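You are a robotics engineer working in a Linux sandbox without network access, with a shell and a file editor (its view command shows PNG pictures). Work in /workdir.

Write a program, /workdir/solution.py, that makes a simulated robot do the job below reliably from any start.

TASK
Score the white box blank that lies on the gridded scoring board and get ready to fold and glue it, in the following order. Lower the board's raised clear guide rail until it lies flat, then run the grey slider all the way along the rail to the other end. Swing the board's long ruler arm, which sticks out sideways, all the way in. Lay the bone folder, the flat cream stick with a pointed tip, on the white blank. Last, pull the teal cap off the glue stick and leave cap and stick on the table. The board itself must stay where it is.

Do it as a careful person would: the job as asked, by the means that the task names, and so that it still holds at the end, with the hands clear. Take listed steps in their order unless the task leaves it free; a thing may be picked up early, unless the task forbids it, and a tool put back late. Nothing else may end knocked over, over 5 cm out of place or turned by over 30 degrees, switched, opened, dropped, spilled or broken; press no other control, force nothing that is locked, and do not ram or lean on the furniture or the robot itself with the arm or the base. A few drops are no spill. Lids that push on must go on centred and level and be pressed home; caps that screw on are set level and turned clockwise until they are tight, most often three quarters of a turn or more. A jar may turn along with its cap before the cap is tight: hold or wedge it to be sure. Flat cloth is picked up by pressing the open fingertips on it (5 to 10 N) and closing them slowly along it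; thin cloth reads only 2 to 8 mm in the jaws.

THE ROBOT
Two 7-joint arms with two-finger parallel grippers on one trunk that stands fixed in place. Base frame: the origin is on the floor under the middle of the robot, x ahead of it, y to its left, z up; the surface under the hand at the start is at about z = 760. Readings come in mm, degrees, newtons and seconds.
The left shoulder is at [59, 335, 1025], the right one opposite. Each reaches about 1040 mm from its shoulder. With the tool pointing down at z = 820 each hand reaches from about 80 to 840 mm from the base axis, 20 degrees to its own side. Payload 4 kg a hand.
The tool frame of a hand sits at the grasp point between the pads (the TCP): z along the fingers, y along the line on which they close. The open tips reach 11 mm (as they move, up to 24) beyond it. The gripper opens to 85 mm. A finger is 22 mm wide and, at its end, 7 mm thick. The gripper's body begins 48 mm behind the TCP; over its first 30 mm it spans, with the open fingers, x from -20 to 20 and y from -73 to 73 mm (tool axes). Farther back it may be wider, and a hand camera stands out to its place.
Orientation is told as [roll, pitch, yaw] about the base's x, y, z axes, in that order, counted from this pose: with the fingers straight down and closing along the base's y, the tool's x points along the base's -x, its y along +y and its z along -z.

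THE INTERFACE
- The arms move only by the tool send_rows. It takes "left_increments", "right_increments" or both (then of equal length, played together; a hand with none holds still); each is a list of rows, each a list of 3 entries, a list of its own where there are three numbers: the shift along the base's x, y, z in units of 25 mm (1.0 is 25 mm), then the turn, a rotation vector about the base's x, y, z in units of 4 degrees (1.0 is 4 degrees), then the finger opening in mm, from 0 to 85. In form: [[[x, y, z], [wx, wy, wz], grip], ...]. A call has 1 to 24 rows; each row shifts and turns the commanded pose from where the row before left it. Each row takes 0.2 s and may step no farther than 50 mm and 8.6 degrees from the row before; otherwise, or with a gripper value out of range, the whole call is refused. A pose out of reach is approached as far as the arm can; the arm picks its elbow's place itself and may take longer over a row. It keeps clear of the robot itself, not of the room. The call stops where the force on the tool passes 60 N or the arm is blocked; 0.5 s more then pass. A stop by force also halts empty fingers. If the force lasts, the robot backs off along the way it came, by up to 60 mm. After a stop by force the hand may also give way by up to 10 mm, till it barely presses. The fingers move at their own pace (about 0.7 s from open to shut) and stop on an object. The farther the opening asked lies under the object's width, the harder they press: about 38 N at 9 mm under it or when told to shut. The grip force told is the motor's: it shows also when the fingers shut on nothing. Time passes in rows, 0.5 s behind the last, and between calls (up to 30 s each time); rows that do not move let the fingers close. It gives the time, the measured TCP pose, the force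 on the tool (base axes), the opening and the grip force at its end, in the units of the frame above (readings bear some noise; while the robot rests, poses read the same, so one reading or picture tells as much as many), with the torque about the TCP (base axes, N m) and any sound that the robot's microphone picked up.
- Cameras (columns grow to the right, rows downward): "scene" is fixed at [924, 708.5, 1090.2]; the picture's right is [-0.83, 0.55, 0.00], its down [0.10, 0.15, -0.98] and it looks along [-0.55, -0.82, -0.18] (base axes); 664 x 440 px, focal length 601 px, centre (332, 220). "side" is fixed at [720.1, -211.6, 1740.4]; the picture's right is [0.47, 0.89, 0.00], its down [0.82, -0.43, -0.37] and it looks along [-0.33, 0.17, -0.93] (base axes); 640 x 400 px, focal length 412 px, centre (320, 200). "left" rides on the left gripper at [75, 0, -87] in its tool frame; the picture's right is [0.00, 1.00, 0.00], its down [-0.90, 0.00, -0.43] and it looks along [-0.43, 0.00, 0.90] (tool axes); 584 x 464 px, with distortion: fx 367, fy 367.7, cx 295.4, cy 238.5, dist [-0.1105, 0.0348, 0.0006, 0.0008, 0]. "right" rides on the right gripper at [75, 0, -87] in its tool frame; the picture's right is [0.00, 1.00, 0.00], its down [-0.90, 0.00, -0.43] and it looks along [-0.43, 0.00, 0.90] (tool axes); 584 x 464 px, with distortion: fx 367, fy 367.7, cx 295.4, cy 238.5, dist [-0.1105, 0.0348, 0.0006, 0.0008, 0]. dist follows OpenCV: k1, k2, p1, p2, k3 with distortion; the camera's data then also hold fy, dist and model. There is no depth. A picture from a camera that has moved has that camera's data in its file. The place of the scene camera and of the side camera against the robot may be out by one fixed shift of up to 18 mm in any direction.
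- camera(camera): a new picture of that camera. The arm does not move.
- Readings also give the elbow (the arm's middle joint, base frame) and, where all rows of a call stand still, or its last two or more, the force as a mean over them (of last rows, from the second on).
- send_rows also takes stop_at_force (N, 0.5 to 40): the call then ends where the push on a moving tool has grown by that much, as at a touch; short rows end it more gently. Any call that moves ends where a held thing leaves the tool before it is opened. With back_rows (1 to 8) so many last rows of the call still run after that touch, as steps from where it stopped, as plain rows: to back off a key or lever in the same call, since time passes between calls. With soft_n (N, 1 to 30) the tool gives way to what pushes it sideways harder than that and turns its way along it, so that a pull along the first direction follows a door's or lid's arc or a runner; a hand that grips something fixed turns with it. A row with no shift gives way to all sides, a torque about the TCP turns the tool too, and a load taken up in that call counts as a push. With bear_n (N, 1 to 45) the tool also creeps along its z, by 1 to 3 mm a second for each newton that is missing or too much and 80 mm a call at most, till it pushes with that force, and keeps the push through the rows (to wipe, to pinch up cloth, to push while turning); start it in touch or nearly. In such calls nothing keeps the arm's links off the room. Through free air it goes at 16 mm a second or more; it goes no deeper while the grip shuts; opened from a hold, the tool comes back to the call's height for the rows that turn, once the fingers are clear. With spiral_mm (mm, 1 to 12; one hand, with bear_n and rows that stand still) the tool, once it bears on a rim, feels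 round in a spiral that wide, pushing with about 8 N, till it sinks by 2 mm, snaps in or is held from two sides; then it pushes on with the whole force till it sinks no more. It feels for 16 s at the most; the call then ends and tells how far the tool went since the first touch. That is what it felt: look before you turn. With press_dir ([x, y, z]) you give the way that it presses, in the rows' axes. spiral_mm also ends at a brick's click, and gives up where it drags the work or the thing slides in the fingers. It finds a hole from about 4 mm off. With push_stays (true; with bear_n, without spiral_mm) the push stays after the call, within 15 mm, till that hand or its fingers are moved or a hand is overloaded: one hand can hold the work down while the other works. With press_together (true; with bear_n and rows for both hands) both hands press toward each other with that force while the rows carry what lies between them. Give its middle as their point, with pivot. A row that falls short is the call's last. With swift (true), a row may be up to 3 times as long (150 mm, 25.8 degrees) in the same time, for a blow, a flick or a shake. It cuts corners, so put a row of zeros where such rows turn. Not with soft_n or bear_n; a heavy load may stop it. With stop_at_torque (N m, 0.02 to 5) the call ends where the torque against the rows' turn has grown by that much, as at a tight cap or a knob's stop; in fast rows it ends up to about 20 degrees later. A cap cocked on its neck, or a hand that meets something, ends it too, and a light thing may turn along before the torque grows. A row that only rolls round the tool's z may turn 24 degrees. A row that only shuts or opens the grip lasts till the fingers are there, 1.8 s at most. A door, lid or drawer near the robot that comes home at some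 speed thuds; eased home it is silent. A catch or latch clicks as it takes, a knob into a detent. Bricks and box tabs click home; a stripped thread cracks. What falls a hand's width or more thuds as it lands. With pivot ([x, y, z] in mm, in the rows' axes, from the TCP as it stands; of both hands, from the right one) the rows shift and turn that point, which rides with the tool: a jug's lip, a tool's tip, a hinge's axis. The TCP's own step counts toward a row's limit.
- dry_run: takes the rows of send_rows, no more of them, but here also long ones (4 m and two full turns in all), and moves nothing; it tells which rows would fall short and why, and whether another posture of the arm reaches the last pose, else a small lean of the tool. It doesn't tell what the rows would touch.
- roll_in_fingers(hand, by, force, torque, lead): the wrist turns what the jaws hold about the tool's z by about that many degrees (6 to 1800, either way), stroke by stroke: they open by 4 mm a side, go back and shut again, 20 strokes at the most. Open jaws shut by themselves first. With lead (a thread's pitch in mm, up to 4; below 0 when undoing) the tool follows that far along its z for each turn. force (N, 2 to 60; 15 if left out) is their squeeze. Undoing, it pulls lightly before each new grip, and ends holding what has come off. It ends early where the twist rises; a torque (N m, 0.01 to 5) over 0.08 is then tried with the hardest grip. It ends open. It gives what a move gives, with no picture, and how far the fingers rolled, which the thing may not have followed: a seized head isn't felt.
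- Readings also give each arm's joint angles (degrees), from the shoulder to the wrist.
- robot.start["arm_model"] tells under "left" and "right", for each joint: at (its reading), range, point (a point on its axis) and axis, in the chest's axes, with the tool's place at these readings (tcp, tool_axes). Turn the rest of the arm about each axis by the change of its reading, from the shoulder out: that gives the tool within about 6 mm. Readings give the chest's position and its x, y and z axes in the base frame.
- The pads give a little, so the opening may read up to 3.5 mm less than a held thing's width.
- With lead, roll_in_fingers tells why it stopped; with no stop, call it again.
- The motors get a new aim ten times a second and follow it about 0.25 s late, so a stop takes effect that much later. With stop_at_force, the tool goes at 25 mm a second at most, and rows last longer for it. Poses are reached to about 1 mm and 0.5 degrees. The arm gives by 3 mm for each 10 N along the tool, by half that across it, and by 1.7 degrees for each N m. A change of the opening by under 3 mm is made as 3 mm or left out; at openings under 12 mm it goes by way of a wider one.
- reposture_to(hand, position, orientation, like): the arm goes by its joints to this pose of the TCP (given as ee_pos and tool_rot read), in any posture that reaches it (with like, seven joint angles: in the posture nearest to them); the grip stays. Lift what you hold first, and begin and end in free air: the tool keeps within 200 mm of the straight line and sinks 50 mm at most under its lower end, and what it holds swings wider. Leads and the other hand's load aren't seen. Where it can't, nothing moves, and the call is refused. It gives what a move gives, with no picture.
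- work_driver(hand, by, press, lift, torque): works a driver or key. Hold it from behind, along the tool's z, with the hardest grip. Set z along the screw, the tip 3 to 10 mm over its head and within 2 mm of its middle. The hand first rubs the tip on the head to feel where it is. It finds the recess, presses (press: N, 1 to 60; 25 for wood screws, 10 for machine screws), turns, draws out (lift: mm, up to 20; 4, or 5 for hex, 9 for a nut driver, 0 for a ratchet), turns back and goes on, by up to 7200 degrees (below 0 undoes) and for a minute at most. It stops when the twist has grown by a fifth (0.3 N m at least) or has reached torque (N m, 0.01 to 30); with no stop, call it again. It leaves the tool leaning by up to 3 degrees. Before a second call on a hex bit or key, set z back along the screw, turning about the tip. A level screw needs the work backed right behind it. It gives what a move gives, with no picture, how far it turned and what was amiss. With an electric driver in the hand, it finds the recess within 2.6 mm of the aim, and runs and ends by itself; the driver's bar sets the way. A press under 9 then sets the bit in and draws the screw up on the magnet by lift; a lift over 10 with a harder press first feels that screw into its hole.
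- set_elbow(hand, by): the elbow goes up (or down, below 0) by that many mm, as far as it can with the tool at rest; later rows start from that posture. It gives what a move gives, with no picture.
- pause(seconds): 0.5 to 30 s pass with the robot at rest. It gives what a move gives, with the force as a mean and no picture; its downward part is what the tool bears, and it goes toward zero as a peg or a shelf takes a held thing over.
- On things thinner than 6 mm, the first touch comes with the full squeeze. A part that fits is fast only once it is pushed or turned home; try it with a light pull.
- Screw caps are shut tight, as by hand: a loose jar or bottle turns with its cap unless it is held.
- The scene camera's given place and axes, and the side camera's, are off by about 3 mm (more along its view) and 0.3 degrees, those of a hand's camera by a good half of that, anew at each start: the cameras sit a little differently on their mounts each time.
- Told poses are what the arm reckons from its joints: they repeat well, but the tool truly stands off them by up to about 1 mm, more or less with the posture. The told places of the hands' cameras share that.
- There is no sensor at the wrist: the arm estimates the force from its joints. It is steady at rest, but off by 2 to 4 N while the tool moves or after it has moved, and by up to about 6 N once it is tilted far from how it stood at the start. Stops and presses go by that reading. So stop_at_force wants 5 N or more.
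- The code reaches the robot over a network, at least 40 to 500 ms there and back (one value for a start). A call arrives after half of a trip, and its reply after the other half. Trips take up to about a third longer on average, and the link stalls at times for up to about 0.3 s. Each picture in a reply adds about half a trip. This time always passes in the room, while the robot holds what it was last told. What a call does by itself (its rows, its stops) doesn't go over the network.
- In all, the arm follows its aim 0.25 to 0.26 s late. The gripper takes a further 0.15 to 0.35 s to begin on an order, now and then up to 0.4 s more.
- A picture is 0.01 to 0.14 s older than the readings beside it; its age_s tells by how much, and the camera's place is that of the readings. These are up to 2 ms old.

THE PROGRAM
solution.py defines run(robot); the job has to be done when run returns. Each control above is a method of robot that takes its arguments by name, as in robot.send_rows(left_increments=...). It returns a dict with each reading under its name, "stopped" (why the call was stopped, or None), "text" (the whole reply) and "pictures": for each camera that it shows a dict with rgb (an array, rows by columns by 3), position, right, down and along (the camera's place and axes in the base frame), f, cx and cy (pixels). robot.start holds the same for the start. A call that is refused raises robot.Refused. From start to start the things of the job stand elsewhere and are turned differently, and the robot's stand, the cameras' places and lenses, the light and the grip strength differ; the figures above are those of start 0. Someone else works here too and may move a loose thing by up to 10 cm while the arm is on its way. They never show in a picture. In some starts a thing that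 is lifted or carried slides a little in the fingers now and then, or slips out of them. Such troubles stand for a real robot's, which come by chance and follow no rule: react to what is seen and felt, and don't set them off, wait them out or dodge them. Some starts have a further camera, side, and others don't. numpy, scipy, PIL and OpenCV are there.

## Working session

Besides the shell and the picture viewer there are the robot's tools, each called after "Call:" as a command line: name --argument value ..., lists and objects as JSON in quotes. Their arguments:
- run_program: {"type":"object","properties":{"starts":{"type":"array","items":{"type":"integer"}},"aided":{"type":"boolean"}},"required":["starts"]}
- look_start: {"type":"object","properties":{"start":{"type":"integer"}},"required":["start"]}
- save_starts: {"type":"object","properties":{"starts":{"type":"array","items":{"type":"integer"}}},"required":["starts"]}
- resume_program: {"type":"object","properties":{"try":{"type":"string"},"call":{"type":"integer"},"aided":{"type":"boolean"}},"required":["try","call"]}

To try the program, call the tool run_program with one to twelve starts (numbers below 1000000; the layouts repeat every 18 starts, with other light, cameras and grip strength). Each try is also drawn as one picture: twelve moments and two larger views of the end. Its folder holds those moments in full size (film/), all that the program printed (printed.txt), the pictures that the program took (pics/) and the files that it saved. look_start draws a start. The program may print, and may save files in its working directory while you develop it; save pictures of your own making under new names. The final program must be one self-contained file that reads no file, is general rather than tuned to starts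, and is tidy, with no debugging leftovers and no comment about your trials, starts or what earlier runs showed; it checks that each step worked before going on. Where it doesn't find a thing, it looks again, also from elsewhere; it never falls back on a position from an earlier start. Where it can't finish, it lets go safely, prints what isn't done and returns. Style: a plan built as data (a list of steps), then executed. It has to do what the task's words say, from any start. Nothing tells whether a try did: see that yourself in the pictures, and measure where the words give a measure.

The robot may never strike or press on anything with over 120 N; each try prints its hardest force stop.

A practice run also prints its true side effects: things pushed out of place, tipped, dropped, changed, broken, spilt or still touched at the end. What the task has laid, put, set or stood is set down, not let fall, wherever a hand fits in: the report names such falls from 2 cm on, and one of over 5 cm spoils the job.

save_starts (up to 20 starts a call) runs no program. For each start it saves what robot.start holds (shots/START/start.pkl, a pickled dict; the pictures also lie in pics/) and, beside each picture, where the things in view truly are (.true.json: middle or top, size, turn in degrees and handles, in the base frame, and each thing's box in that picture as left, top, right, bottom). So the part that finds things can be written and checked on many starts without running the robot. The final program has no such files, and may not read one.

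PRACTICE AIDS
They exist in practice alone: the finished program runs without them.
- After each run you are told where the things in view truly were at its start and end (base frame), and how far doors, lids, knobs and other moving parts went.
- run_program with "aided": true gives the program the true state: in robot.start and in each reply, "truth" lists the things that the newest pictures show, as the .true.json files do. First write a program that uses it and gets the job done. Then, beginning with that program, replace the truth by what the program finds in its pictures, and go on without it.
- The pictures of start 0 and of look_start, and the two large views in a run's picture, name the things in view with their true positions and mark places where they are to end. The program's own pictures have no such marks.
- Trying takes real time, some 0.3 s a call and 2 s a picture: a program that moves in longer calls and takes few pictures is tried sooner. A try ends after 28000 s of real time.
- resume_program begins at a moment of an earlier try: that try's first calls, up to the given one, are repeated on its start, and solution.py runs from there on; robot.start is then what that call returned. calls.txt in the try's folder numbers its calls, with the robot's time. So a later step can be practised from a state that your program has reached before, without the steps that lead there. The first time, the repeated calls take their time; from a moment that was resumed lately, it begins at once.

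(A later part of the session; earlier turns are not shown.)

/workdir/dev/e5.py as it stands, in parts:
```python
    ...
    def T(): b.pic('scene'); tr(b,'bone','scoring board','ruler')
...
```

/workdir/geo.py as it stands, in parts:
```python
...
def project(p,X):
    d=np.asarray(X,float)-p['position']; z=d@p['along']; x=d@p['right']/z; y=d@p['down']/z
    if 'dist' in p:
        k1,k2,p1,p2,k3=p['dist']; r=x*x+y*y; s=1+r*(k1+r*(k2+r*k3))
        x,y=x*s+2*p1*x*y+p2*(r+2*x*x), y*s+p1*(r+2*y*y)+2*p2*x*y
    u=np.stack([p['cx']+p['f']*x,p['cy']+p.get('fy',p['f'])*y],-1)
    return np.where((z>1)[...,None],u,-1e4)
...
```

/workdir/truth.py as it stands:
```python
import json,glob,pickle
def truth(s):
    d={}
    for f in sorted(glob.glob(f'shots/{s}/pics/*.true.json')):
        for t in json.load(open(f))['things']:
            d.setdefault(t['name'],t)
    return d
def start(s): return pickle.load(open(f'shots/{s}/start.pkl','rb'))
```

View /workdir/v/m.png

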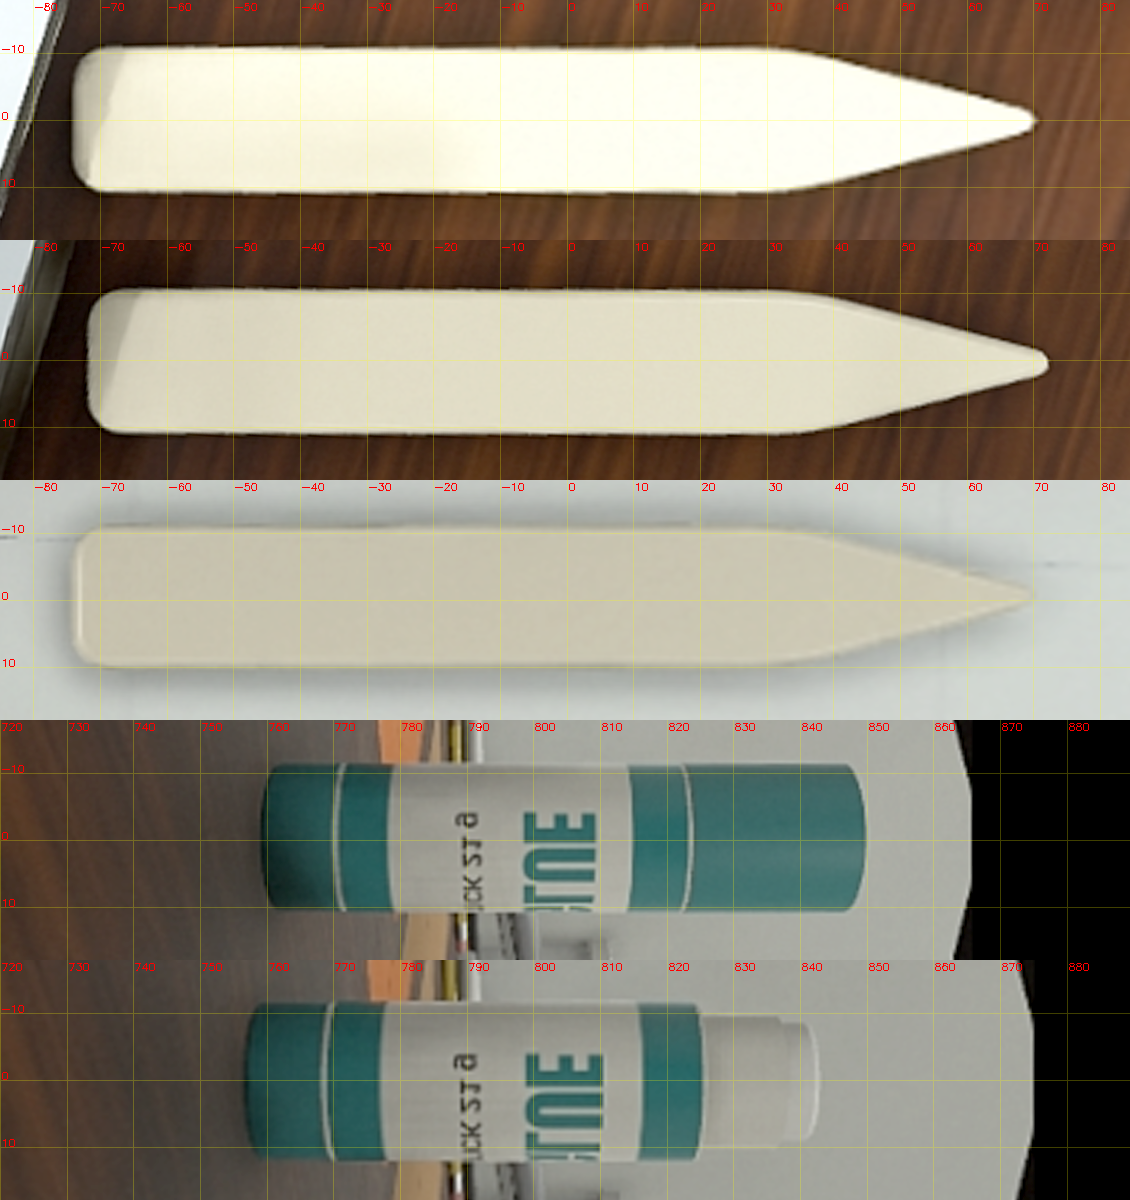

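```bash
cd /workdir; mkdir -p src; cat > src/a_head.py <<'E'
"""Score a box blank on the scoring board and get ready to fold and glue it.

The things are found with the hand cameras by fitting their known shapes. PLAN, at the
end of the file, lists the steps; each has an action and a check that must pass before
the next step begins. Lengths are in mm, angles in degrees, forces in newtons.
"""
from collections import namedtuple

import cv2
import numpy as np
from scipy.ndimage import gaussian_filter1d
from scipy.spatial.transform import Rotation

TABLE = 760.0


class Trouble(Exception):
    """A step cannot go on as it was planned."""


# ---------------------------------------------------------------- plane geometry

def heading(angle):
    """The level unit vector at this angle from the base's x."""
    return np.array([np.cos(np.radians(angle)), np.sin(np.radians(angle)), 0.0])


def wrap(angle, low=-180.0, period=360.0):
    """The same angle within the period that begins at low."""
    return (angle - low) % period + low


class Frame(namedtuple("Frame", "x y yaw")):
    """A place and heading on the table. Its own axes are u and v; heights stay as they are."""

    @property
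    def axes(self):
        return np.array([heading(self.yaw), heading(self.yaw + 90), [0, 0, 1]])

    def place(self, points):
        return np.asarray(points, float) @ self.axes + [self.x, self.y, 0]

    def local(self, points):
        return (np.asarray(points, float) - [self.x, self.y, 0]) @ self.axes.T

    def child(self, u, v, yaw=0.0):
        return Frame(*self.place([u, v, 0])[:2], self.yaw + yaw)

    def distance_to(self, other):
        return float(np.hypot(self.x - other.x, self.y - other.y))


def box_distance(points, box):
    """How far points lie outside a box (u from, u to, v from, v to); below zero inside it."""
    u, v = points[..., 0], points[..., 1]
    du, dv = np.maximum(box[0] - u, u - box[1]), np.maximum(box[2] - v, v - box[3])
    return np.hypot(np.maximum(du, 0), np.maximum(dv, 0)) + np.minimum(np.maximum(du, dv), 0)


def grid(u_from, u_to, v_from, v_to, z, step):
    u, v = np.meshgrid(np.arange(u_from, u_to, step), np.arange(v_from, v_to, step), indexing="ij")
    return np.stack([u, v, np.full(u.shape, z)], -1)


def outline(z, spacing, *lines):
    """Samples (u, v, z, normal) along polylines that have their lighter side on the left."""
    samples = []
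    for line in lines:
        for a, b in zip(np.array(line[:-1], float), np.array(line[1:], float)):
            length = np.linalg.norm(b - a)
            count = max(1, round(length / spacing))
            du, dv = (b - a) / length
            samples += [[*(a + (b - a) * (i + 0.5) / count), z, -dv, du, 0] for i in range(count)]
    return np.array(samples)


# ---------------------------------------------------------------- the things' shapes

# The board's frame lies at its middle: u runs along the rail toward the end where the
# slider starts, and v runs across the board toward the rail's hinge.
BOARD_TOP = TABLE + 19.0
BOARD_BOX = (-190, 190, -92, 121)
BOARD_EDGES = outline(
    BOARD_TOP, 5,
    [(-108, -78), (168, -78)], [(-164, -83), (-132, -83)],
    [(-185.3, 66), (-185.4, 25), (-183.6, -10), (-182, -30), (-179.5, -45), (-174, -70)],
    [(-159.5, -72), (-159.5, 66)], [(-156.3, 66), (-156.3, -72)],
    [(174.5, -70), (174.5, 66)], [(178.5, 66), (178.5, -70)],
    [(-183, 32), (-183, 49)], [(-171.5, 49), (-171.5, 32)],
    [(-106, 72.7), (-176, 72.7)], [(142, 72.7), (124, 72.7)],
    [(-176, 82.7), (-106, 82.7)], [(124, 82.7), (142, 82.7)])

RAIL_HINGE = (116.0, TABLE + 24.0)      # v and height of the hinge line
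RAIL_TAB = (23.0, 53.0)                 # u of the rail's tab and a radius that lies on it
RAIL_TAB_TOP = TABLE + 23.0             # when the rail lies flat

SLIDER_V = 77.5
SLIDER_START, SLIDER_END = 158.0, -147.0
SLIDER_HALF_LENGTH = 14.0
SLIDER_PUSH_HEIGHT = TABLE + 29.3       # above the rail and below the slider's button
SLIDER_EDGES = np.vstack([
    outline(TABLE + 29, 1.5, [(-14, 4), (-14, -4)], [(14, -4), (14, 4)]),
    outline(TABLE + 36, 3, [(-6, -7), (6, -7)], [(8, -5), (8, 5)], [(6, 7), (-6, 7)], [(-8, 5), (-8, -5)])])

# The ruler's frame lies at its pivot with u along the arm; it swings toward its own v.
RULER_PIVOT = (-145.0, -108.0)
RULER_SWING = 88.0
RULER_BOX = (-16, 188, -30, 12)
RULER_EDGES = outline(TABLE + 18, 4, [(10, -10.3), (180, -10.3)], [(165, 9.7), (10, 9.7)])
RULER_PUSH = (115.0, -31.2)             # where the shut fingertips touch its lip

BLANK_BOX = (-108, 108, -60, 60)
BLANK_EDGES = outline(BOARD_TOP + 0.5, 5, [(-108, 42), (-108, -60), (108, -60), (108, 42)])

# The folder's frame lies at its middle with u toward the point.
FOLDER_WIDTH, FOLDER_THICKNESS = 22.0, 6.0
FOLDER_CORNERS = [(-73, -10.8), (35, -10.8), (72, 0), (35, 10.8), (-73, 10.8)]
FOLDER_SIDES = [[(-67, -10.8), (31, -10.8)], [(31, 10.8), (-67, 10.8)]]
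FOLDER_POINT = [[(39, -9.7), (69, -1.9)], [(69, 1.9), (39, 9.7)]]
FOLDER_HEEL = [[(-73, 7), (-73, -7)]]

# Upright cylinders from the bottom up: radius, foot, top, and whether the part is teal.
GLUE_WIDTH = 24.0
CAP_FOOT, CAP_HEIGHT, NECK_HEIGHT = 66.0, 26.0, 17.0
STICK_BODY = [(12, 0, 19, True), (12, 19, 56, False), (12, 56, CAP_FOOT, True)]
CAPPED_STICK = STICK_BODY + [(12, CAP_FOOT, CAP_FOOT + CAP_HEIGHT, True)]
OPEN_STICK = STICK_BODY + [(10, CAP_FOOT, CAP_FOOT + NECK_HEIGHT, False)]
LOOSE_CAP = [(12, 0, CAP_HEIGHT, True)]


def ruler_frame(board, swing):
    return board.child(*RULER_PIVOT, swing - 90)


def folder_edges(surface):
    z = surface + FOLDER_THICKNESS - 1
    return np.vstack([outline(z, 5, *FOLDER_SIDES), outline(z, 2.5, *FOLDER_POINT, *FOLDER_HEEL)])


def tip_reach(opening):
    """How far the fingertips reach beyond the TCP; they swing out on arcs as they shut."""
    return np.sqrt(57.15 ** 2 - (opening / 2 - 6) ** 2) - 32.85


E
cat > src/b_vision.py <<'E'
# ---------------------------------------------------------------- vision

class View:
    """A hand camera's picture, with the part that the hand's own fingers hide marked."""

    def __init__(self, picture, tcp, rotation, opening):
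        self.camera = picture
        self.rgb = cv2.GaussianBlur(picture["rgb"].astype(np.float32), (0, 0), 0.6)
        red, green, blue = np.moveaxis(cv2.GaussianBlur(self.rgb, (0, 0), 0.8), 2, 0)
        self.grey = self.rgb.mean(2)
        self.cream = np.log((red + green + 20) / (2 * blue + 20))
        self.teal = (np.minimum(green, blue) - red) / (np.maximum(green, blue) + 10) > 0.22
        self.clear = np.ones(self.grey.shape, np.float32)
        inner, tip = opening / 2 - 1, tip_reach(opening) + 1
        pad = [(x, inner + y, tip - z) for x in (-12, 12) for y in (0, 12) for z in (0, 40)]
        link = [(x, y, z) for x in (-20, 20)
                for y, z in ((inner, tip - 38), (inner + 24, tip - 38), (74, -60), (0, -48))]
        for part in (pad, link):
            for side in (1, -1):
                pixels = self.project(tcp + (np.array(part) * [1, side, 1]) @ rotation.T, lens=False)
                cv2.fillConvexPoly(self.clear, cv2.convexHull(np.int32(pixels)), 0)
        self.clear = cv2.erode(self.clear, np.ones((13, 13)))

    def project(self, points, lens=True):
        camera = self.camera
        ray = points - camera["position"]
        depth = np.maximum(ray @ camera["along"], 1.0)
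        x, y = ray @ camera["right"] / depth, ray @ camera["down"] / depth
        if lens:
            k1, k2, p1, p2, k3 = camera["dist"]
            r2 = np.minimum(x * x + y * y, 4.0)
            gain = 1 + r2 * (k1 + r2 * (k2 + r2 * k3))
            x, y = (x * gain + 2 * p1 * x * y + p2 * (r2 + 2 * x * x),
                    y * gain + 2 * p2 * x * y + p1 * (r2 + 2 * y * y))
        return np.stack([camera["cx"] + camera["f"] * x, camera["cy"] + camera["fy"] * y], -1)

    def on_plane(self, pixel, z):
        """The point at height z that this pixel shows."""
        camera = self.camera
        matrix = np.array([[camera["f"], 0, camera["cx"]], [0, camera["fy"], camera["cy"]], [0, 0, 1]])
        x, y = cv2.undistortPoints(np.array([[pixel]], float), matrix, np.array(camera["dist"], float))[0, 0]
        ray = camera["along"] + x * camera["right"] + y * camera["down"]
        return camera["position"] + ray * (z - camera["position"][2]) / ray[2]

    def sample(self, points, *layers):
        """Whether each point is in sight, then each layer's values at the points."""
        pixels = np.clip(self.project(points), -99, 9999).astype(np.float32).reshape(len(points), -1, 2)
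        seen, *values = (cv2.remap(layer, pixels, None, cv2.INTER_LINEAR) for layer in (self.clear, *layers))
        shape = points.shape[:-1]
        return [seen.reshape(shape) > 0.99] + [v.reshape(shape + v.shape[2:]) for v in values]

    def pixel_size(self, point):
        return np.linalg.norm(point - self.camera["position"]) / self.camera["f"]


Fit = namedtuple("Fit", "frame seen support")       # the shares of the shape in sight, and borne out


def edge_offsets(view, edges, frame, reach, by_tint):
    """For each outline sample: is it in sight, is there an edge near it, and how far off is that."""
    step = 0.25
    points, normals = frame.place(edges[:, :3]), edges[:, 3:] @ frame.axes
    blur = max(0.6, 0.8 * view.pixel_size(points.mean(0)))
    margin, half = int(2.5 * blur / step), int(reach / step)
    offsets = np.arange(-half - margin, half + margin + 1) * step
    across = normals[:, None, None] * offsets[:, None, None]
    along = np.cross(normals, [0, 0, 1])[:, None, None] * np.linspace(-1.5, 1.5, 5)[:, None]
    seen, grey, cream = view.sample(points[:, None, None] + across + along, view.grey, view.cream)

    def rise(layer):
        return gaussian_filter1d(layer.mean(2), blur / step, order=1)[:, margin:-margin] * 2.5 * blur / step

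    strength = rise(grey) / (0.15 * (grey.max((1, 2)) + 10))[:, None]
    if by_tint:
        pale = grey.min((1, 2)) > 0.45 * grey.max((1, 2))
        pale &= cream.max((1, 2)) < 0.5
        strength = np.where(pale[:, None], rise(cream) / 0.022, strength)
    offsets = offsets[margin:-margin]
    best = np.argmax(strength * (1 - 0.3 * (offsets / reach) ** 2), 1)
    seen = seen.all((1, 2))
    return seen, seen & (strength[np.arange(len(best)), best] > 1), offsets[best]


def refine(view, edges, frame, by_tint=False, reaches=(6, 4, 2.5, 2.5)):
    """Move a frame until its outline lies on the picture's edges."""
    slopes = np.column_stack([edges[:, 3:5], np.radians(edges[:, 0] * edges[:, 4] - edges[:, 1] * edges[:, 3])])
    for reach in reaches:
        _, found, offsets = edge_offsets(view, edges, frame, reach, by_tint)
        shift = np.zeros(3)
        for scale in (reach, reach / 2, reach / 4, reach / 4):
            weights = found / (1 + ((offsets - slopes @ shift) / scale) ** 2) ** 2
            weighted = slopes.T * weights
            shift = np.linalg.solve(weighted @ slopes + np.diag([0.5, 0.5, 5]), weighted @ offsets)
        frame = frame.child(*shift)
    return Fit(frame, *agreement(view, edges, frame, by_tint))


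def agreement(view, edges, frame, by_tint=False):
    """The share of an outline that is in sight, and the share of that which lies on an edge."""
    seen, found, offsets = edge_offsets(view, edges, frame, 3.0, by_tint)
    slack = 1.0 + 0.7 * view.pixel_size(frame.place(edges[:, :3].mean(0)))
    return seen.mean(), np.sum(found & (abs(offsets) < slack)) / max(seen.sum(), 1)


def search(view, edges, window, yaws, by_tint=False, keep=4):
    """Slide and turn an outline over a window of the table and refine the best few matches."""
    step = 2.0
    radius = int(np.hypot(edges[:, 0], edges[:, 1]).max() / step) + 2
    border = radius * step
    points = grid(window[0] - border, window[1] + border, window[2] - border, window[3] + border, edges[0, 2], step)
    seen, grey, cream = view.sample(points, view.grey, view.cream)
    around = np.ones((5, 5))
    lightest = cv2.dilate(grey, around)

    def slope(layer):
        return np.dstack(np.gradient(cv2.GaussianBlur(layer, (0, 0), 0.8)))

    field = slope(grey) / (0.08 * (lightest + 10))[..., None]
    if by_tint:
        pale = (cv2.erode(grey, around) > 0.45 * lightest) & (cv2.dilate(cream, around) < 0.5)
        field = np.where(pale[..., None], slope(cream) / 0.015, field)
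    field *= (cv2.erode(np.uint8(seen), around) / np.sqrt(1 + (field ** 2).sum(2)))[..., None]
    scores = []
    for yaw in yaws:
        axes = Frame(0, 0, yaw).axes
        cells = np.rint(edges[:, :3] @ axes / step).astype(int) + radius
        template = np.zeros((2 * radius + 1, 2 * radius + 1, 2), np.float32)
        np.add.at(template, (cells[:, 0], cells[:, 1]), (edges[:, 3:] @ axes)[:, :2])
        scores.append(cv2.matchTemplate(np.float32(field), template, cv2.TM_CCORR))
    scores, fits = np.array(scores), []
    for _ in range(keep):
        k, i, j = np.unravel_index(np.argmax(scores), scores.shape)
        fits.append(refine(view, edges, Frame(*points[i + radius, j + radius, :2], yaws[k]), by_tint))
        alike = abs(wrap(yaws - yaws[k])) < 20
        scores[alike, max(i - 8, 0):i + 9, max(j - 8, 0):j + 9] = -np.inf
    return sorted(fits, key=lambda fit: -fit.seen * fit.support)


def scan(view, edges, frames):
    """The index of the frame at which an outline stands out best."""
    points = np.array([frame.place(edges[:, :3]) for frame in frames])
    normals = np.array([edges[:, 3:] @ frame.axes for frame in frames])
    gap = max(0.8, view.pixel_size(points.mean((0, 1))))
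    seen_in, inside = view.sample(points + gap * normals, view.grey)
    seen_out, outside = view.sample(points - gap * normals, view.grey)
    contrast = (inside - outside) / (np.maximum(inside, outside) + 60) * (seen_in & seen_out)
    return int(np.argmax(gaussian_filter1d(contrast.sum(1), 1.5)))


def find_board(view):
    fit = search(view, BOARD_EDGES, (350, 750, -250, 250), np.arange(-45, 45.1, 1.5), keep=2)[0]
    return fit.frame if fit.seen > 0.5 and fit.support > 0.55 else None


def track_board(view, board):
    """The board's frame as this view shows it, or None if the view does not bear it out."""
    fit = refine(view, BOARD_EDGES, board)
    return fit.frame if fit.seen > 0.15 and fit.support > 0.55 else None


def find_slider(view, board, near):
    """The slider's u on the lowered rail, if it stands within 30 mm of near."""
    places = np.arange(near - 30, near + 30, 0.2)
    frames = [board.child(u, SLIDER_V) for u in places]
    best = scan(view, SLIDER_EDGES, frames)
    seen, support = agreement(view, SLIDER_EDGES, frames[best])
    return places[best] if seen > 0.8 and support > 0.3 else None


def find_ruler(view, board):
    """How far the ruler is swung in."""
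    swings = np.arange(-4, RULER_SWING + 4, 0.1)
    frames = [ruler_frame(board, swing) for swing in swings]
    best = scan(view, RULER_EDGES, frames)
    seen, support = agreement(view, RULER_EDGES, frames[best])
    return swings[best] if seen > 0.4 and support > 0.6 else None


def find_blank(view, board):
    window = (board.x - 80, board.x + 80, board.y - 60, board.y + 80)
    fit = search(view, BLANK_EDGES, window, board.yaw + np.arange(-21, 21.1, 1.5), by_tint=True, keep=3)[0]
    return fit.frame if fit.seen > 0.6 and fit.support > 0.4 else None


def find_folder(view, board, window):
    """The folder's frame and the height of what it lies on, the table or the board."""
    best, best_score = None, 0.0
    for surface in (TABLE, BOARD_TOP):
        edges = folder_edges(surface)
        ends = [outline(edges[0, 2], 2.5, line) for line in FOLDER_POINT]
        for frame, seen, support in search(view, edges, window, np.arange(0, 360, 4.0), by_tint=True):
            beside_board = box_distance(board.local([frame.x, frame.y, 0]), BOARD_BOX)
            if beside_board > 60 if surface == BOARD_TOP else beside_board < 0:
                continue
            pointed = min(agreement(view, end, frame, by_tint=True)[1] for end in ends)
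            if seen > 0.7 and support > 0.65 and pointed > 0.35 and seen * support > best_score:
                best, best_score = (frame, surface), seen * support
    return best


def cylinder_match(view, parts, spot):
    """How well upright cylinders standing at spot explain the teal round them, from 0 to 1."""
    ring = np.array([heading(angle) for angle in range(0, 360, 15)])
    hulls = [view.project(np.vstack([ring * radius + [*spot, TABLE + z] for z in (foot, top)]))
             for radius, foot, top, _ in parts]
    pixels = np.vstack(hulls)
    low = np.maximum(pixels.min(0).astype(int) - 6, 0)
    high = np.minimum(pixels.max(0).astype(int) + 7, view.teal.shape[::-1])
    if (high - low < 12).any():
        return 0.0
    drawn = np.zeros((high - low)[::-1], np.uint8)
    for hull, part in zip(hulls, parts):
        corners = cv2.convexHull(np.int32((hull - low) * 16))
        cv2.fillConvexPoly(drawn, corners, 255 * part[3], cv2.LINE_AA, 4)
    area = np.s_[low[1]:high[1], low[0]:high[0]]
    expected, teal = drawn / 255, view.teal[area] * view.clear[area]
    return float(np.minimum(expected, teal).sum() / max(np.maximum(expected, teal).sum(), 1))


def find_cylinders(view, parts, near=None, within=np.inf):
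    """Where a glue stick or cap of this build stands, and how well it matches."""
    _, _, stats, centres = cv2.connectedComponentsWithStats(np.uint8(view.teal * view.clear))
    moves = [heading(angle)[:2] for angle in range(0, 360, 45)]
    best, best_match = None, 0.0
    for centre in centres[1:][stats[1:, cv2.CC_STAT_AREA] > 60]:
        for height in (parts[-1][2] - 10, 10):
            spot = view.on_plane(centre, TABLE + height)[:2]
            if near is not None and np.linalg.norm(spot - near[:2]) > within + 30:
                continue
            match = cylinder_match(view, parts, spot)
            for step in (8, 4, 4, 2, 2, 1, 1, 0.5, 0.25):
                match, spot = max([(match, spot)] + [(cylinder_match(view, parts, spot + step * move),
                                                      spot + step * move) for move in moves],
                                  key=lambda trial: trial[0])
            if match > best_match and (near is None or np.linalg.norm(spot - near[:2]) <= within):
                best, best_match = np.append(spot, TABLE), match
    return best, best_match


def bare_table(view, points, step):
    """For a grid of points on the table, how far each lies from anything that is not bare wood."""
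    seen, rgb = view.sample(points, cv2.GaussianBlur(view.rgb, (0, 0), 1.5))
    grey = rgb.mean(2)
    brown = seen & (rgb[..., 0] > 1.15 * rgb[..., 2]) & (rgb[..., 0] > rgb[..., 1])
    if not brown.any():
        return np.zeros(grey.shape)
    bare = brown & (grey < 1.9 * np.percentile(grey[brown], 40) + 8)
    return cv2.distanceTransform(np.pad(np.uint8(bare), 1), cv2.DIST_L2, 5)[1:-1, 1:-1] * step


E
cat > vt.py <<'E'
import sys,time
exec(open('src/a_head.py').read()+open('src/b_vision.py').read())
from truth import *
R0=np.diag([-1.,1.,-1.])
def ori(r): return Rotation.from_euler('xyz',r,degrees=True).as_matrix()@R0
def sview(st,h): return View(st['pictures'][h],np.array(st[h+'_ee_pos']),ori(st[h+'_tool_rot']),st[h+'_opening'])
def pview(p,op):
    # tool pose from the camera's
    Rc=np.array([p['right'],p['down'],p['along']]).T
    Tc=np.array([[0,1,0],[-0.902,0,-0.431],[-0.431,0,0.902]]).T
    R=Rc@Tc.T; return View(p,p['position']-R@[75,0,-87],R,op)
E
cat > t1.py <<'E'
from vt import *
np.set_printoptions(precision=1,suppress=True,linewidth=200)
for s in map(int,sys.argv[1:]):
    st=start(s); T=truth(s); c=T['scoring board']['centre']; line=f'{s:3d}'
    for h in('right','left'):
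        v=sview(st,h); t=time.time()
        f=search(v, BOARD_EDGES, (350, 750, -250, 250), np.arange(-45, 45.1, 1.5), keep=2)[0]
        line+=f' |{h[0]} B %4.1f %4.1f %4.1f (%.2f %.2f)'%(f.frame.x-c[0],f.frame.y-c[1],f.frame.yaw,f.seen,f.support)
        B=f.frame
        bl=search(v, BLANK_EDGES, (B.x - 80, B.x + 80, B.y - 60, B.y + 80), B.yaw + np.arange(-21, 21.1, 1.5), by_tint=True, keep=3)[0]
        line+=' bl %3.0f %3.0f %3.1f (%.2f %.2f)'%(*B.local([bl.frame.x,bl.frame.y,0])[:2],bl.frame.yaw,bl.seen,bl.support)
        if h=='right':
            r=find_ruler(v,B); line+=' ru %s'%(None if r is None else round(r,1))
            F=find_folder(v,B,(230,760,-620,100)); q=T['bone folder']
            line+=' F None' if F is None else ' F %4.1f %4.1f %4.1f %d'%(F[0].x-q['centre'][0],F[0].y-q['centre'][1],wrap(F[0].yaw-q['yaw']),F[1])
        else:
            g,m=find_cylinders(v,CAPPED_STICK); line+=' G %s %.2f'%((g-T['glue stick']['centre'])[:2],m)
            g,m=find_cylinders(v,OPEN_STICK); line+=' %.2f'%m
        line+=' %.1fs'%(time.time()-t)
    print(line)
E
python3 t1.py $(seq 0 17)
```

```text
  0 |r B -0.3 -1.5 -0.2 (0.87 0.86) bl   8 -18 -0.1 (0.93 0.77) ru 0.8 F -1.1  1.1 -0.0 760 5.6s |l B  0.4  2.3 -0.2 (0.79 1.00) bl -48 -19 0.7 (0.80 0.83) G [0.2 1.3] 0.78 0.35 1.5s
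  1 |r B -0.8  3.2 -0.1 (0.88 0.79) bl  68 -18 -0.0 (0.98 0.74) ru 1.0 F -163.0 125.7 -153.2 760 6.0s |l B  0.6  1.4  0.2 (0.65 0.94) bl   9  20 1.4 (0.80 0.85) G [-1.9  0.4] 0.82 0.30 1.3s
  2 |r B -0.3 -2.2 -0.3 (0.82 1.00) bl   9 -18 -0.2 (0.90 0.77) ru 1.0 F -2.6 -1.2  0.5 760 5.8s |l B -0.7  1.2 -0.1 (0.78 0.99) bl -75 -21 1.3 (1.00 0.60) G [0.  1.3] 0.77 0.32 1.4s
  3 |r B -0.7  3.6  0.1 (0.80 0.79) bl  10 -18 0.2 (0.83 0.81) ru 0.9 F  0.7  0.7  0.2 760 5.4s |l B 115.4 199.5 -3.0 (0.99 0.14) bl -13 -18 -0.5 (1.00 0.39) G [-0.8 -2. ] 0.88 0.22 1.4s
  4 |r B -0.4 -1.9 -0.1 (0.91 0.95) bl -48 -18 -0.0 (1.00 0.67) ru 0.9 F None 5.3s |l B -0.8 -1.8 -0.4 (0.68 0.91) bl   9  20 0.9 (0.67 0.88) G [-0.7  0.4] 0.83 0.33 1.3s
  5 |r B -1.6 -2.0 -0.2 (0.82 1.00) bl -48 -19 -0.1 (0.87 0.78) ru 1.0 F -137.8 178.9 92.9 760 5.5s |l B  2.3 -2.0 -0.4 (0.68 0.96) bl  11 -18 0.3 (0.76 0.89) G [1.9 0.4] 0.77 0.34 1.3s
  6 |r B  3.1 -3.7 -0.3 (0.83 1.00) bl   9 -18 -0.2 (0.90 0.76) ru 0.7 F  1.4 -3.2 -0.1 760 4.7s |l B  2.3 -0.2 -0.1 (0.83 1.00) bl   8  20 1.1 (0.88 0.92) G [ 0.1 -1.7] 0.77 0.31 1.2s
  7 |r B -0.6  0.1 -0.4 (0.73 0.86) bl  10 -18 -0.4 (0.82 0.82) ru 1.0 F -2.9 -2.8  0.1 760 5.1s |l B -0.1  0.8 -0.1 (0.72 0.96) bl -75 -19 1.4 (0.75 0.74) G [-0.6 -0.9] 0.85 0.35 1.5s
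  8 |r B  1.4 -3.2 -0.2 (0.36 1.00) bl -48 -18 -0.2 (0.71 0.80) ru 0.8 F None 5.2s |l B  1.4  3.0 -0.0 (0.78 0.91) bl -48 -18 -0.0 (0.84 0.80) G [0.1 0.2] 0.81 0.34 1.5s
  9 |r B -1.1 -0.7 -0.1 (0.88 1.00) bl   8  20 1.3 (1.00 0.90) ru 0.9 F -2.2  1.9 -0.3 760 5.5s |l B  7.9  0.2  0.2 (0.35 0.99) bl   1  20 1.3 (1.00 0.75) G [-0.5  0.3] 0.85 0.29 1.4s
 10 |r B  0.1 -0.9 -0.2 (0.88 0.90) bl   9 -18 -0.0 (0.96 0.69) ru 0.9 F -1.6  1.0 -0.5 760 5.5s |l B  2.7 -2.7 -0.4 (0.66 1.00) bl   9 -18 -0.4 (0.84 0.80) G [ 1.6 -2.8] 0.82 0.32 1.4s
 11 |r B  2.3 -1.2 -0.3 (0.58 0.89) bl   9  20 1.0 (0.76 0.92) ru 0.8 F None 5.6s |l B  0.3  0.4 -0.0 (0.77 0.94) bl -48 -19 1.3 (0.77 0.91) G [-0.8 -0.9] 0.76 0.35 1.3s
 12 |r B  1.3 -2.3 -0.2 (0.84 0.95) bl   9 -18 0.0 (0.95 0.70) ru 1.0 F None 4.0s |l B  1.5 -0.5 -0.2 (0.71 1.00) bl -75 -20 1.8 (0.84 0.71) G [ 1.8 -0.9] 0.78 0.36 1.0s
 13 |r B  1.0  3.2 -0.4 (0.83 1.00) bl   9 -18 -0.2 (0.90 0.77) ru 1.2 F -0.7  5.3 -0.2 760 4.7s |l B -2.4  0.7 -0.3 (0.82 0.80) bl -48 -20 1.2 (1.00 0.75) G [-2.   3.8] 0.75 0.36 1.4s
 14 |r B -0.3 -1.1 -0.3 (0.79 0.93) bl   9 -18 -0.3 (0.82 0.82) ru 1.0 F -2.0 -2.0 -0.2 760 5.4s |l B  0.7  2.4  0.1 (0.78 1.00) bl   8  20 1.2 (0.71 0.98) G [-0.6  1.3] 0.87 0.34 1.5s
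 15 |r B  2.2 -1.3 -0.0 (0.38 1.00) bl -48 -18 0.1 (0.59 0.86) ru 0.8 F  1.5  0.4 -0.3 760 5.6s |l B  2.3  1.0 -0.3 (0.51 1.00) bl -48  19 0.4 (0.78 0.52) G [2.1 1.9] 0.92 0.30 1.6s
 16 |r B  1.6  0.1  0.1 (0.90 1.00) bl   9 -18 0.2 (0.98 0.69) ru 0.9 F  1.6  2.3  0.4 760 5.5s |l B -0.4 -1.6 -0.1 (0.50 0.94) bl   9 -19 1.2 (0.73 0.79) G [-1.7 -1.3] 0.90 0.28 1.4s
 17 |r B -1.0  0.4 -0.2 (0.82 1.00) bl -48 -18 -0.1 (0.88 0.77) ru 0.9 F -2.7  1.3 -0.0 760 5.9s |l B  0.4  0.5 -0.7 (0.78 0.80) bl -48 -20 1.1 (0.77 0.88) G [1.4 4.1] 0.87 0.34 1.6s
```

```bash
cd /workdir; cat > t2.py <<'E'
from vt import *
ims=[]
for s in (1,4,5,8,11,12):
    st=start(s); T=truth(s); v=sview(st,'right'); q=T['bone folder']
    e=folder_edges(760)
    print(s,'true',q['centre'],q['yaw'],refine(v,e,Frame(*q['centre'][:2],q['yaw']),True))
    for f in search(v,e,(230,760,-620,100),np.arange(0,360,4.),True,keep=6):
        print('    ',np.round(f.frame),'%.2f %.2f'%(f.seen,f.support),[round(agreement(v,outline(765,2.5,l),f.frame,True)[1],2) for l in FOLDER_POINT+FOLDER_HEEL])
    im=v.rgb.copy(); im[v.clear==0]=im[v.clear==0]*0.6+[80,0,0]; ims.append(im[...,::-1])
cv2.imwrite('v/m.png',np.vstack([np.hstack(ims[:3]),np.hstack(ims[3:])]))
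E
python3 t2.py | sed 's/np.float64//g' | cut -c1-200
```

```text
1 true [570.0, -363.0, 763.0] 63.0 Fit(frame=Frame(x=(569.3671278876059), y=(-360.73154201880016), yaw=(63.79206341462443)), seen=(0.7571428571428571), support=(1.0))
     [ 569. -361.   64.] 0.76 1.00 [(0.0), (1.0), (1.0)]
     [ 407. -237.  270.] 1.00 0.74 [(0.42), (0.58), (0.0)]
     [ 407. -221.   90.] 1.00 0.70 [(0.33), (0.0), (0.67)]
     [ 406. -146.   91.] 1.00 0.69 [(0.25), (0.42), (0.0)]
     [ 407. -162.  272.] 1.00 0.67 [(0.08), (0.42), (0.5)]
     [ 406. -213.  270.] 1.00 0.63 [(0.33), (0.0), (0.0)]
4 true [569.0, -247.0, 763.0] -47.0 Fit(frame=Frame(x=(566.6214080549325), y=(-248.14539405133138), yaw=(-47.47718318716721)), seen=(0.9142857142857143), support=(1.0))
     [ 566. -248.  312.] 0.90 0.92 [(1.0), (0.29), (1.0)]
     [ 458. -243.  270.] 1.00 0.70 [(0.17), (0.58), (0.0)]
     [ 457. -150.   91.] 1.00 0.70 [(0.33), (0.42), (0.0)]
     [ 459. -226.   90.] 1.00 0.69 [(0.25), (0.08), (0.67)]
     [ 457. -169.  270.] 1.00 0.67 [(0.25), (0.08), (0.5)]
     [ 551. -231.  133.] 1.00 0.64 [(0.33), (0.08), (0.0)]
5 true [545.0, -470.0, 763.0] 177.0 Fit(frame=Frame(x=(539.1576782825551), y=(-471.2929539922559), yaw=(177.07171795895886)), seen=(0.7714285714285715), support=(1.0))
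     [ 539. -471.  177.] 0.77 1.00 [(1.0), (1.0), (0.0)]
     [ 407. -291.  270.] 1.00 0.73 [(0.42), (0.5), (0.0)]
     [ 407. -273.   90.] 1.00 0.71 [(0.33), (0.08), (0.83)]
     [ 406. -208.  270.] 1.00 0.71 [(0.33), (0.08), (1.0)]
     [ 406. -199.   92.] 1.00 0.67 [(0.25), (0.33), (0.0)]
     [ 407. -274.  271.] 1.00 0.66 [(0.17), (0.33), (0.0)]
8 true [633.0, -365.0, 763.0] -75.0 Fit(frame=Frame(x=(631.2666504995228), y=(-365.7109866368125), yaw=(-74.90116620101851)), seen=(0.5857142857142857), support=(1.0))
     [ 458. -238.  269.] 1.00 0.66 [(0.33), (0.25), (0.0)]
     [ 457. -149.   91.] 1.00 0.66 [(0.25), (0.25), (0.0)]
     [ 459. -222.   89.] 1.00 0.66 [(0.42), (0.0), (0.5)]
     [ 457. -165.  270.] 1.00 0.64 [(0.33), (0.0), (0.5)]
     [ 459. -220.  272.] 1.00 0.63 [(0.0), (0.33), (0.0)]
     [ 458. -185.  270.] 1.00 0.60 [(0.33), (0.0), (0.0)]
11 true [516.0, -268.0, 763.0] 37.0 Fit(frame=Frame(x=(519.8108908828603), y=(-267.76773809535086), yaw=(37.250137219750734)), seen=(1.0), support=(0.9142857142857143))
     [ 516. -271.   36.] 1.00 0.83 [(1.0), (0.0), (1.0)]
     [ 405. -156.  270.] 1.00 0.69 [(0.25), (0.0), (1.0)]
     [ 406. -241.  270.] 1.00 0.67 [(0.25), (0.33), (0.0)]
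     [ 405. -146.   91.] 1.00 0.66 [(0.33), (0.17), (0.0)]
     [ 406. -223.   89.] 1.00 0.64 [(0.25), (0.0), (0.33)]
     [ 504. -280.  216.] 1.00 0.60 [(0.25), (0.0), (0.0)]
12 true [620.0, -374.0, 763.0] -104.0 Fit(frame=Frame(x=(619.0282368615683), y=(-375.36559632767495), yaw=(-104.08855289717798)), seen=(0.5285714285714286), support=(1.0))
     [ 461. -293.  270.] 1.00 0.69 [(0.25), (0.42), (0.0)]
     [ 460. -198.   91.] 1.00 0.69 [(0.5), (0.17), (0.0)]
     [ 460. -219.  270.] 1.00 0.69 [(0.33), (0.08), (0.5)]
     [ 461. -273.   90.] 1.00 0.69 [(0.33), (0.08), (0.5)]
     [ 461. -276.  271.] 1.00 0.66 [(0.08), (0.42), (0.0)]
     [ 460. -240.  270.] 1.00 0.64 [(0.33), (0.08), (0.0)][ WARN:0@14.043] global loadsave.cpp:1063 imwrite_ Unsupported depth image for selected encoder is fallbacked to CV_8U.
```

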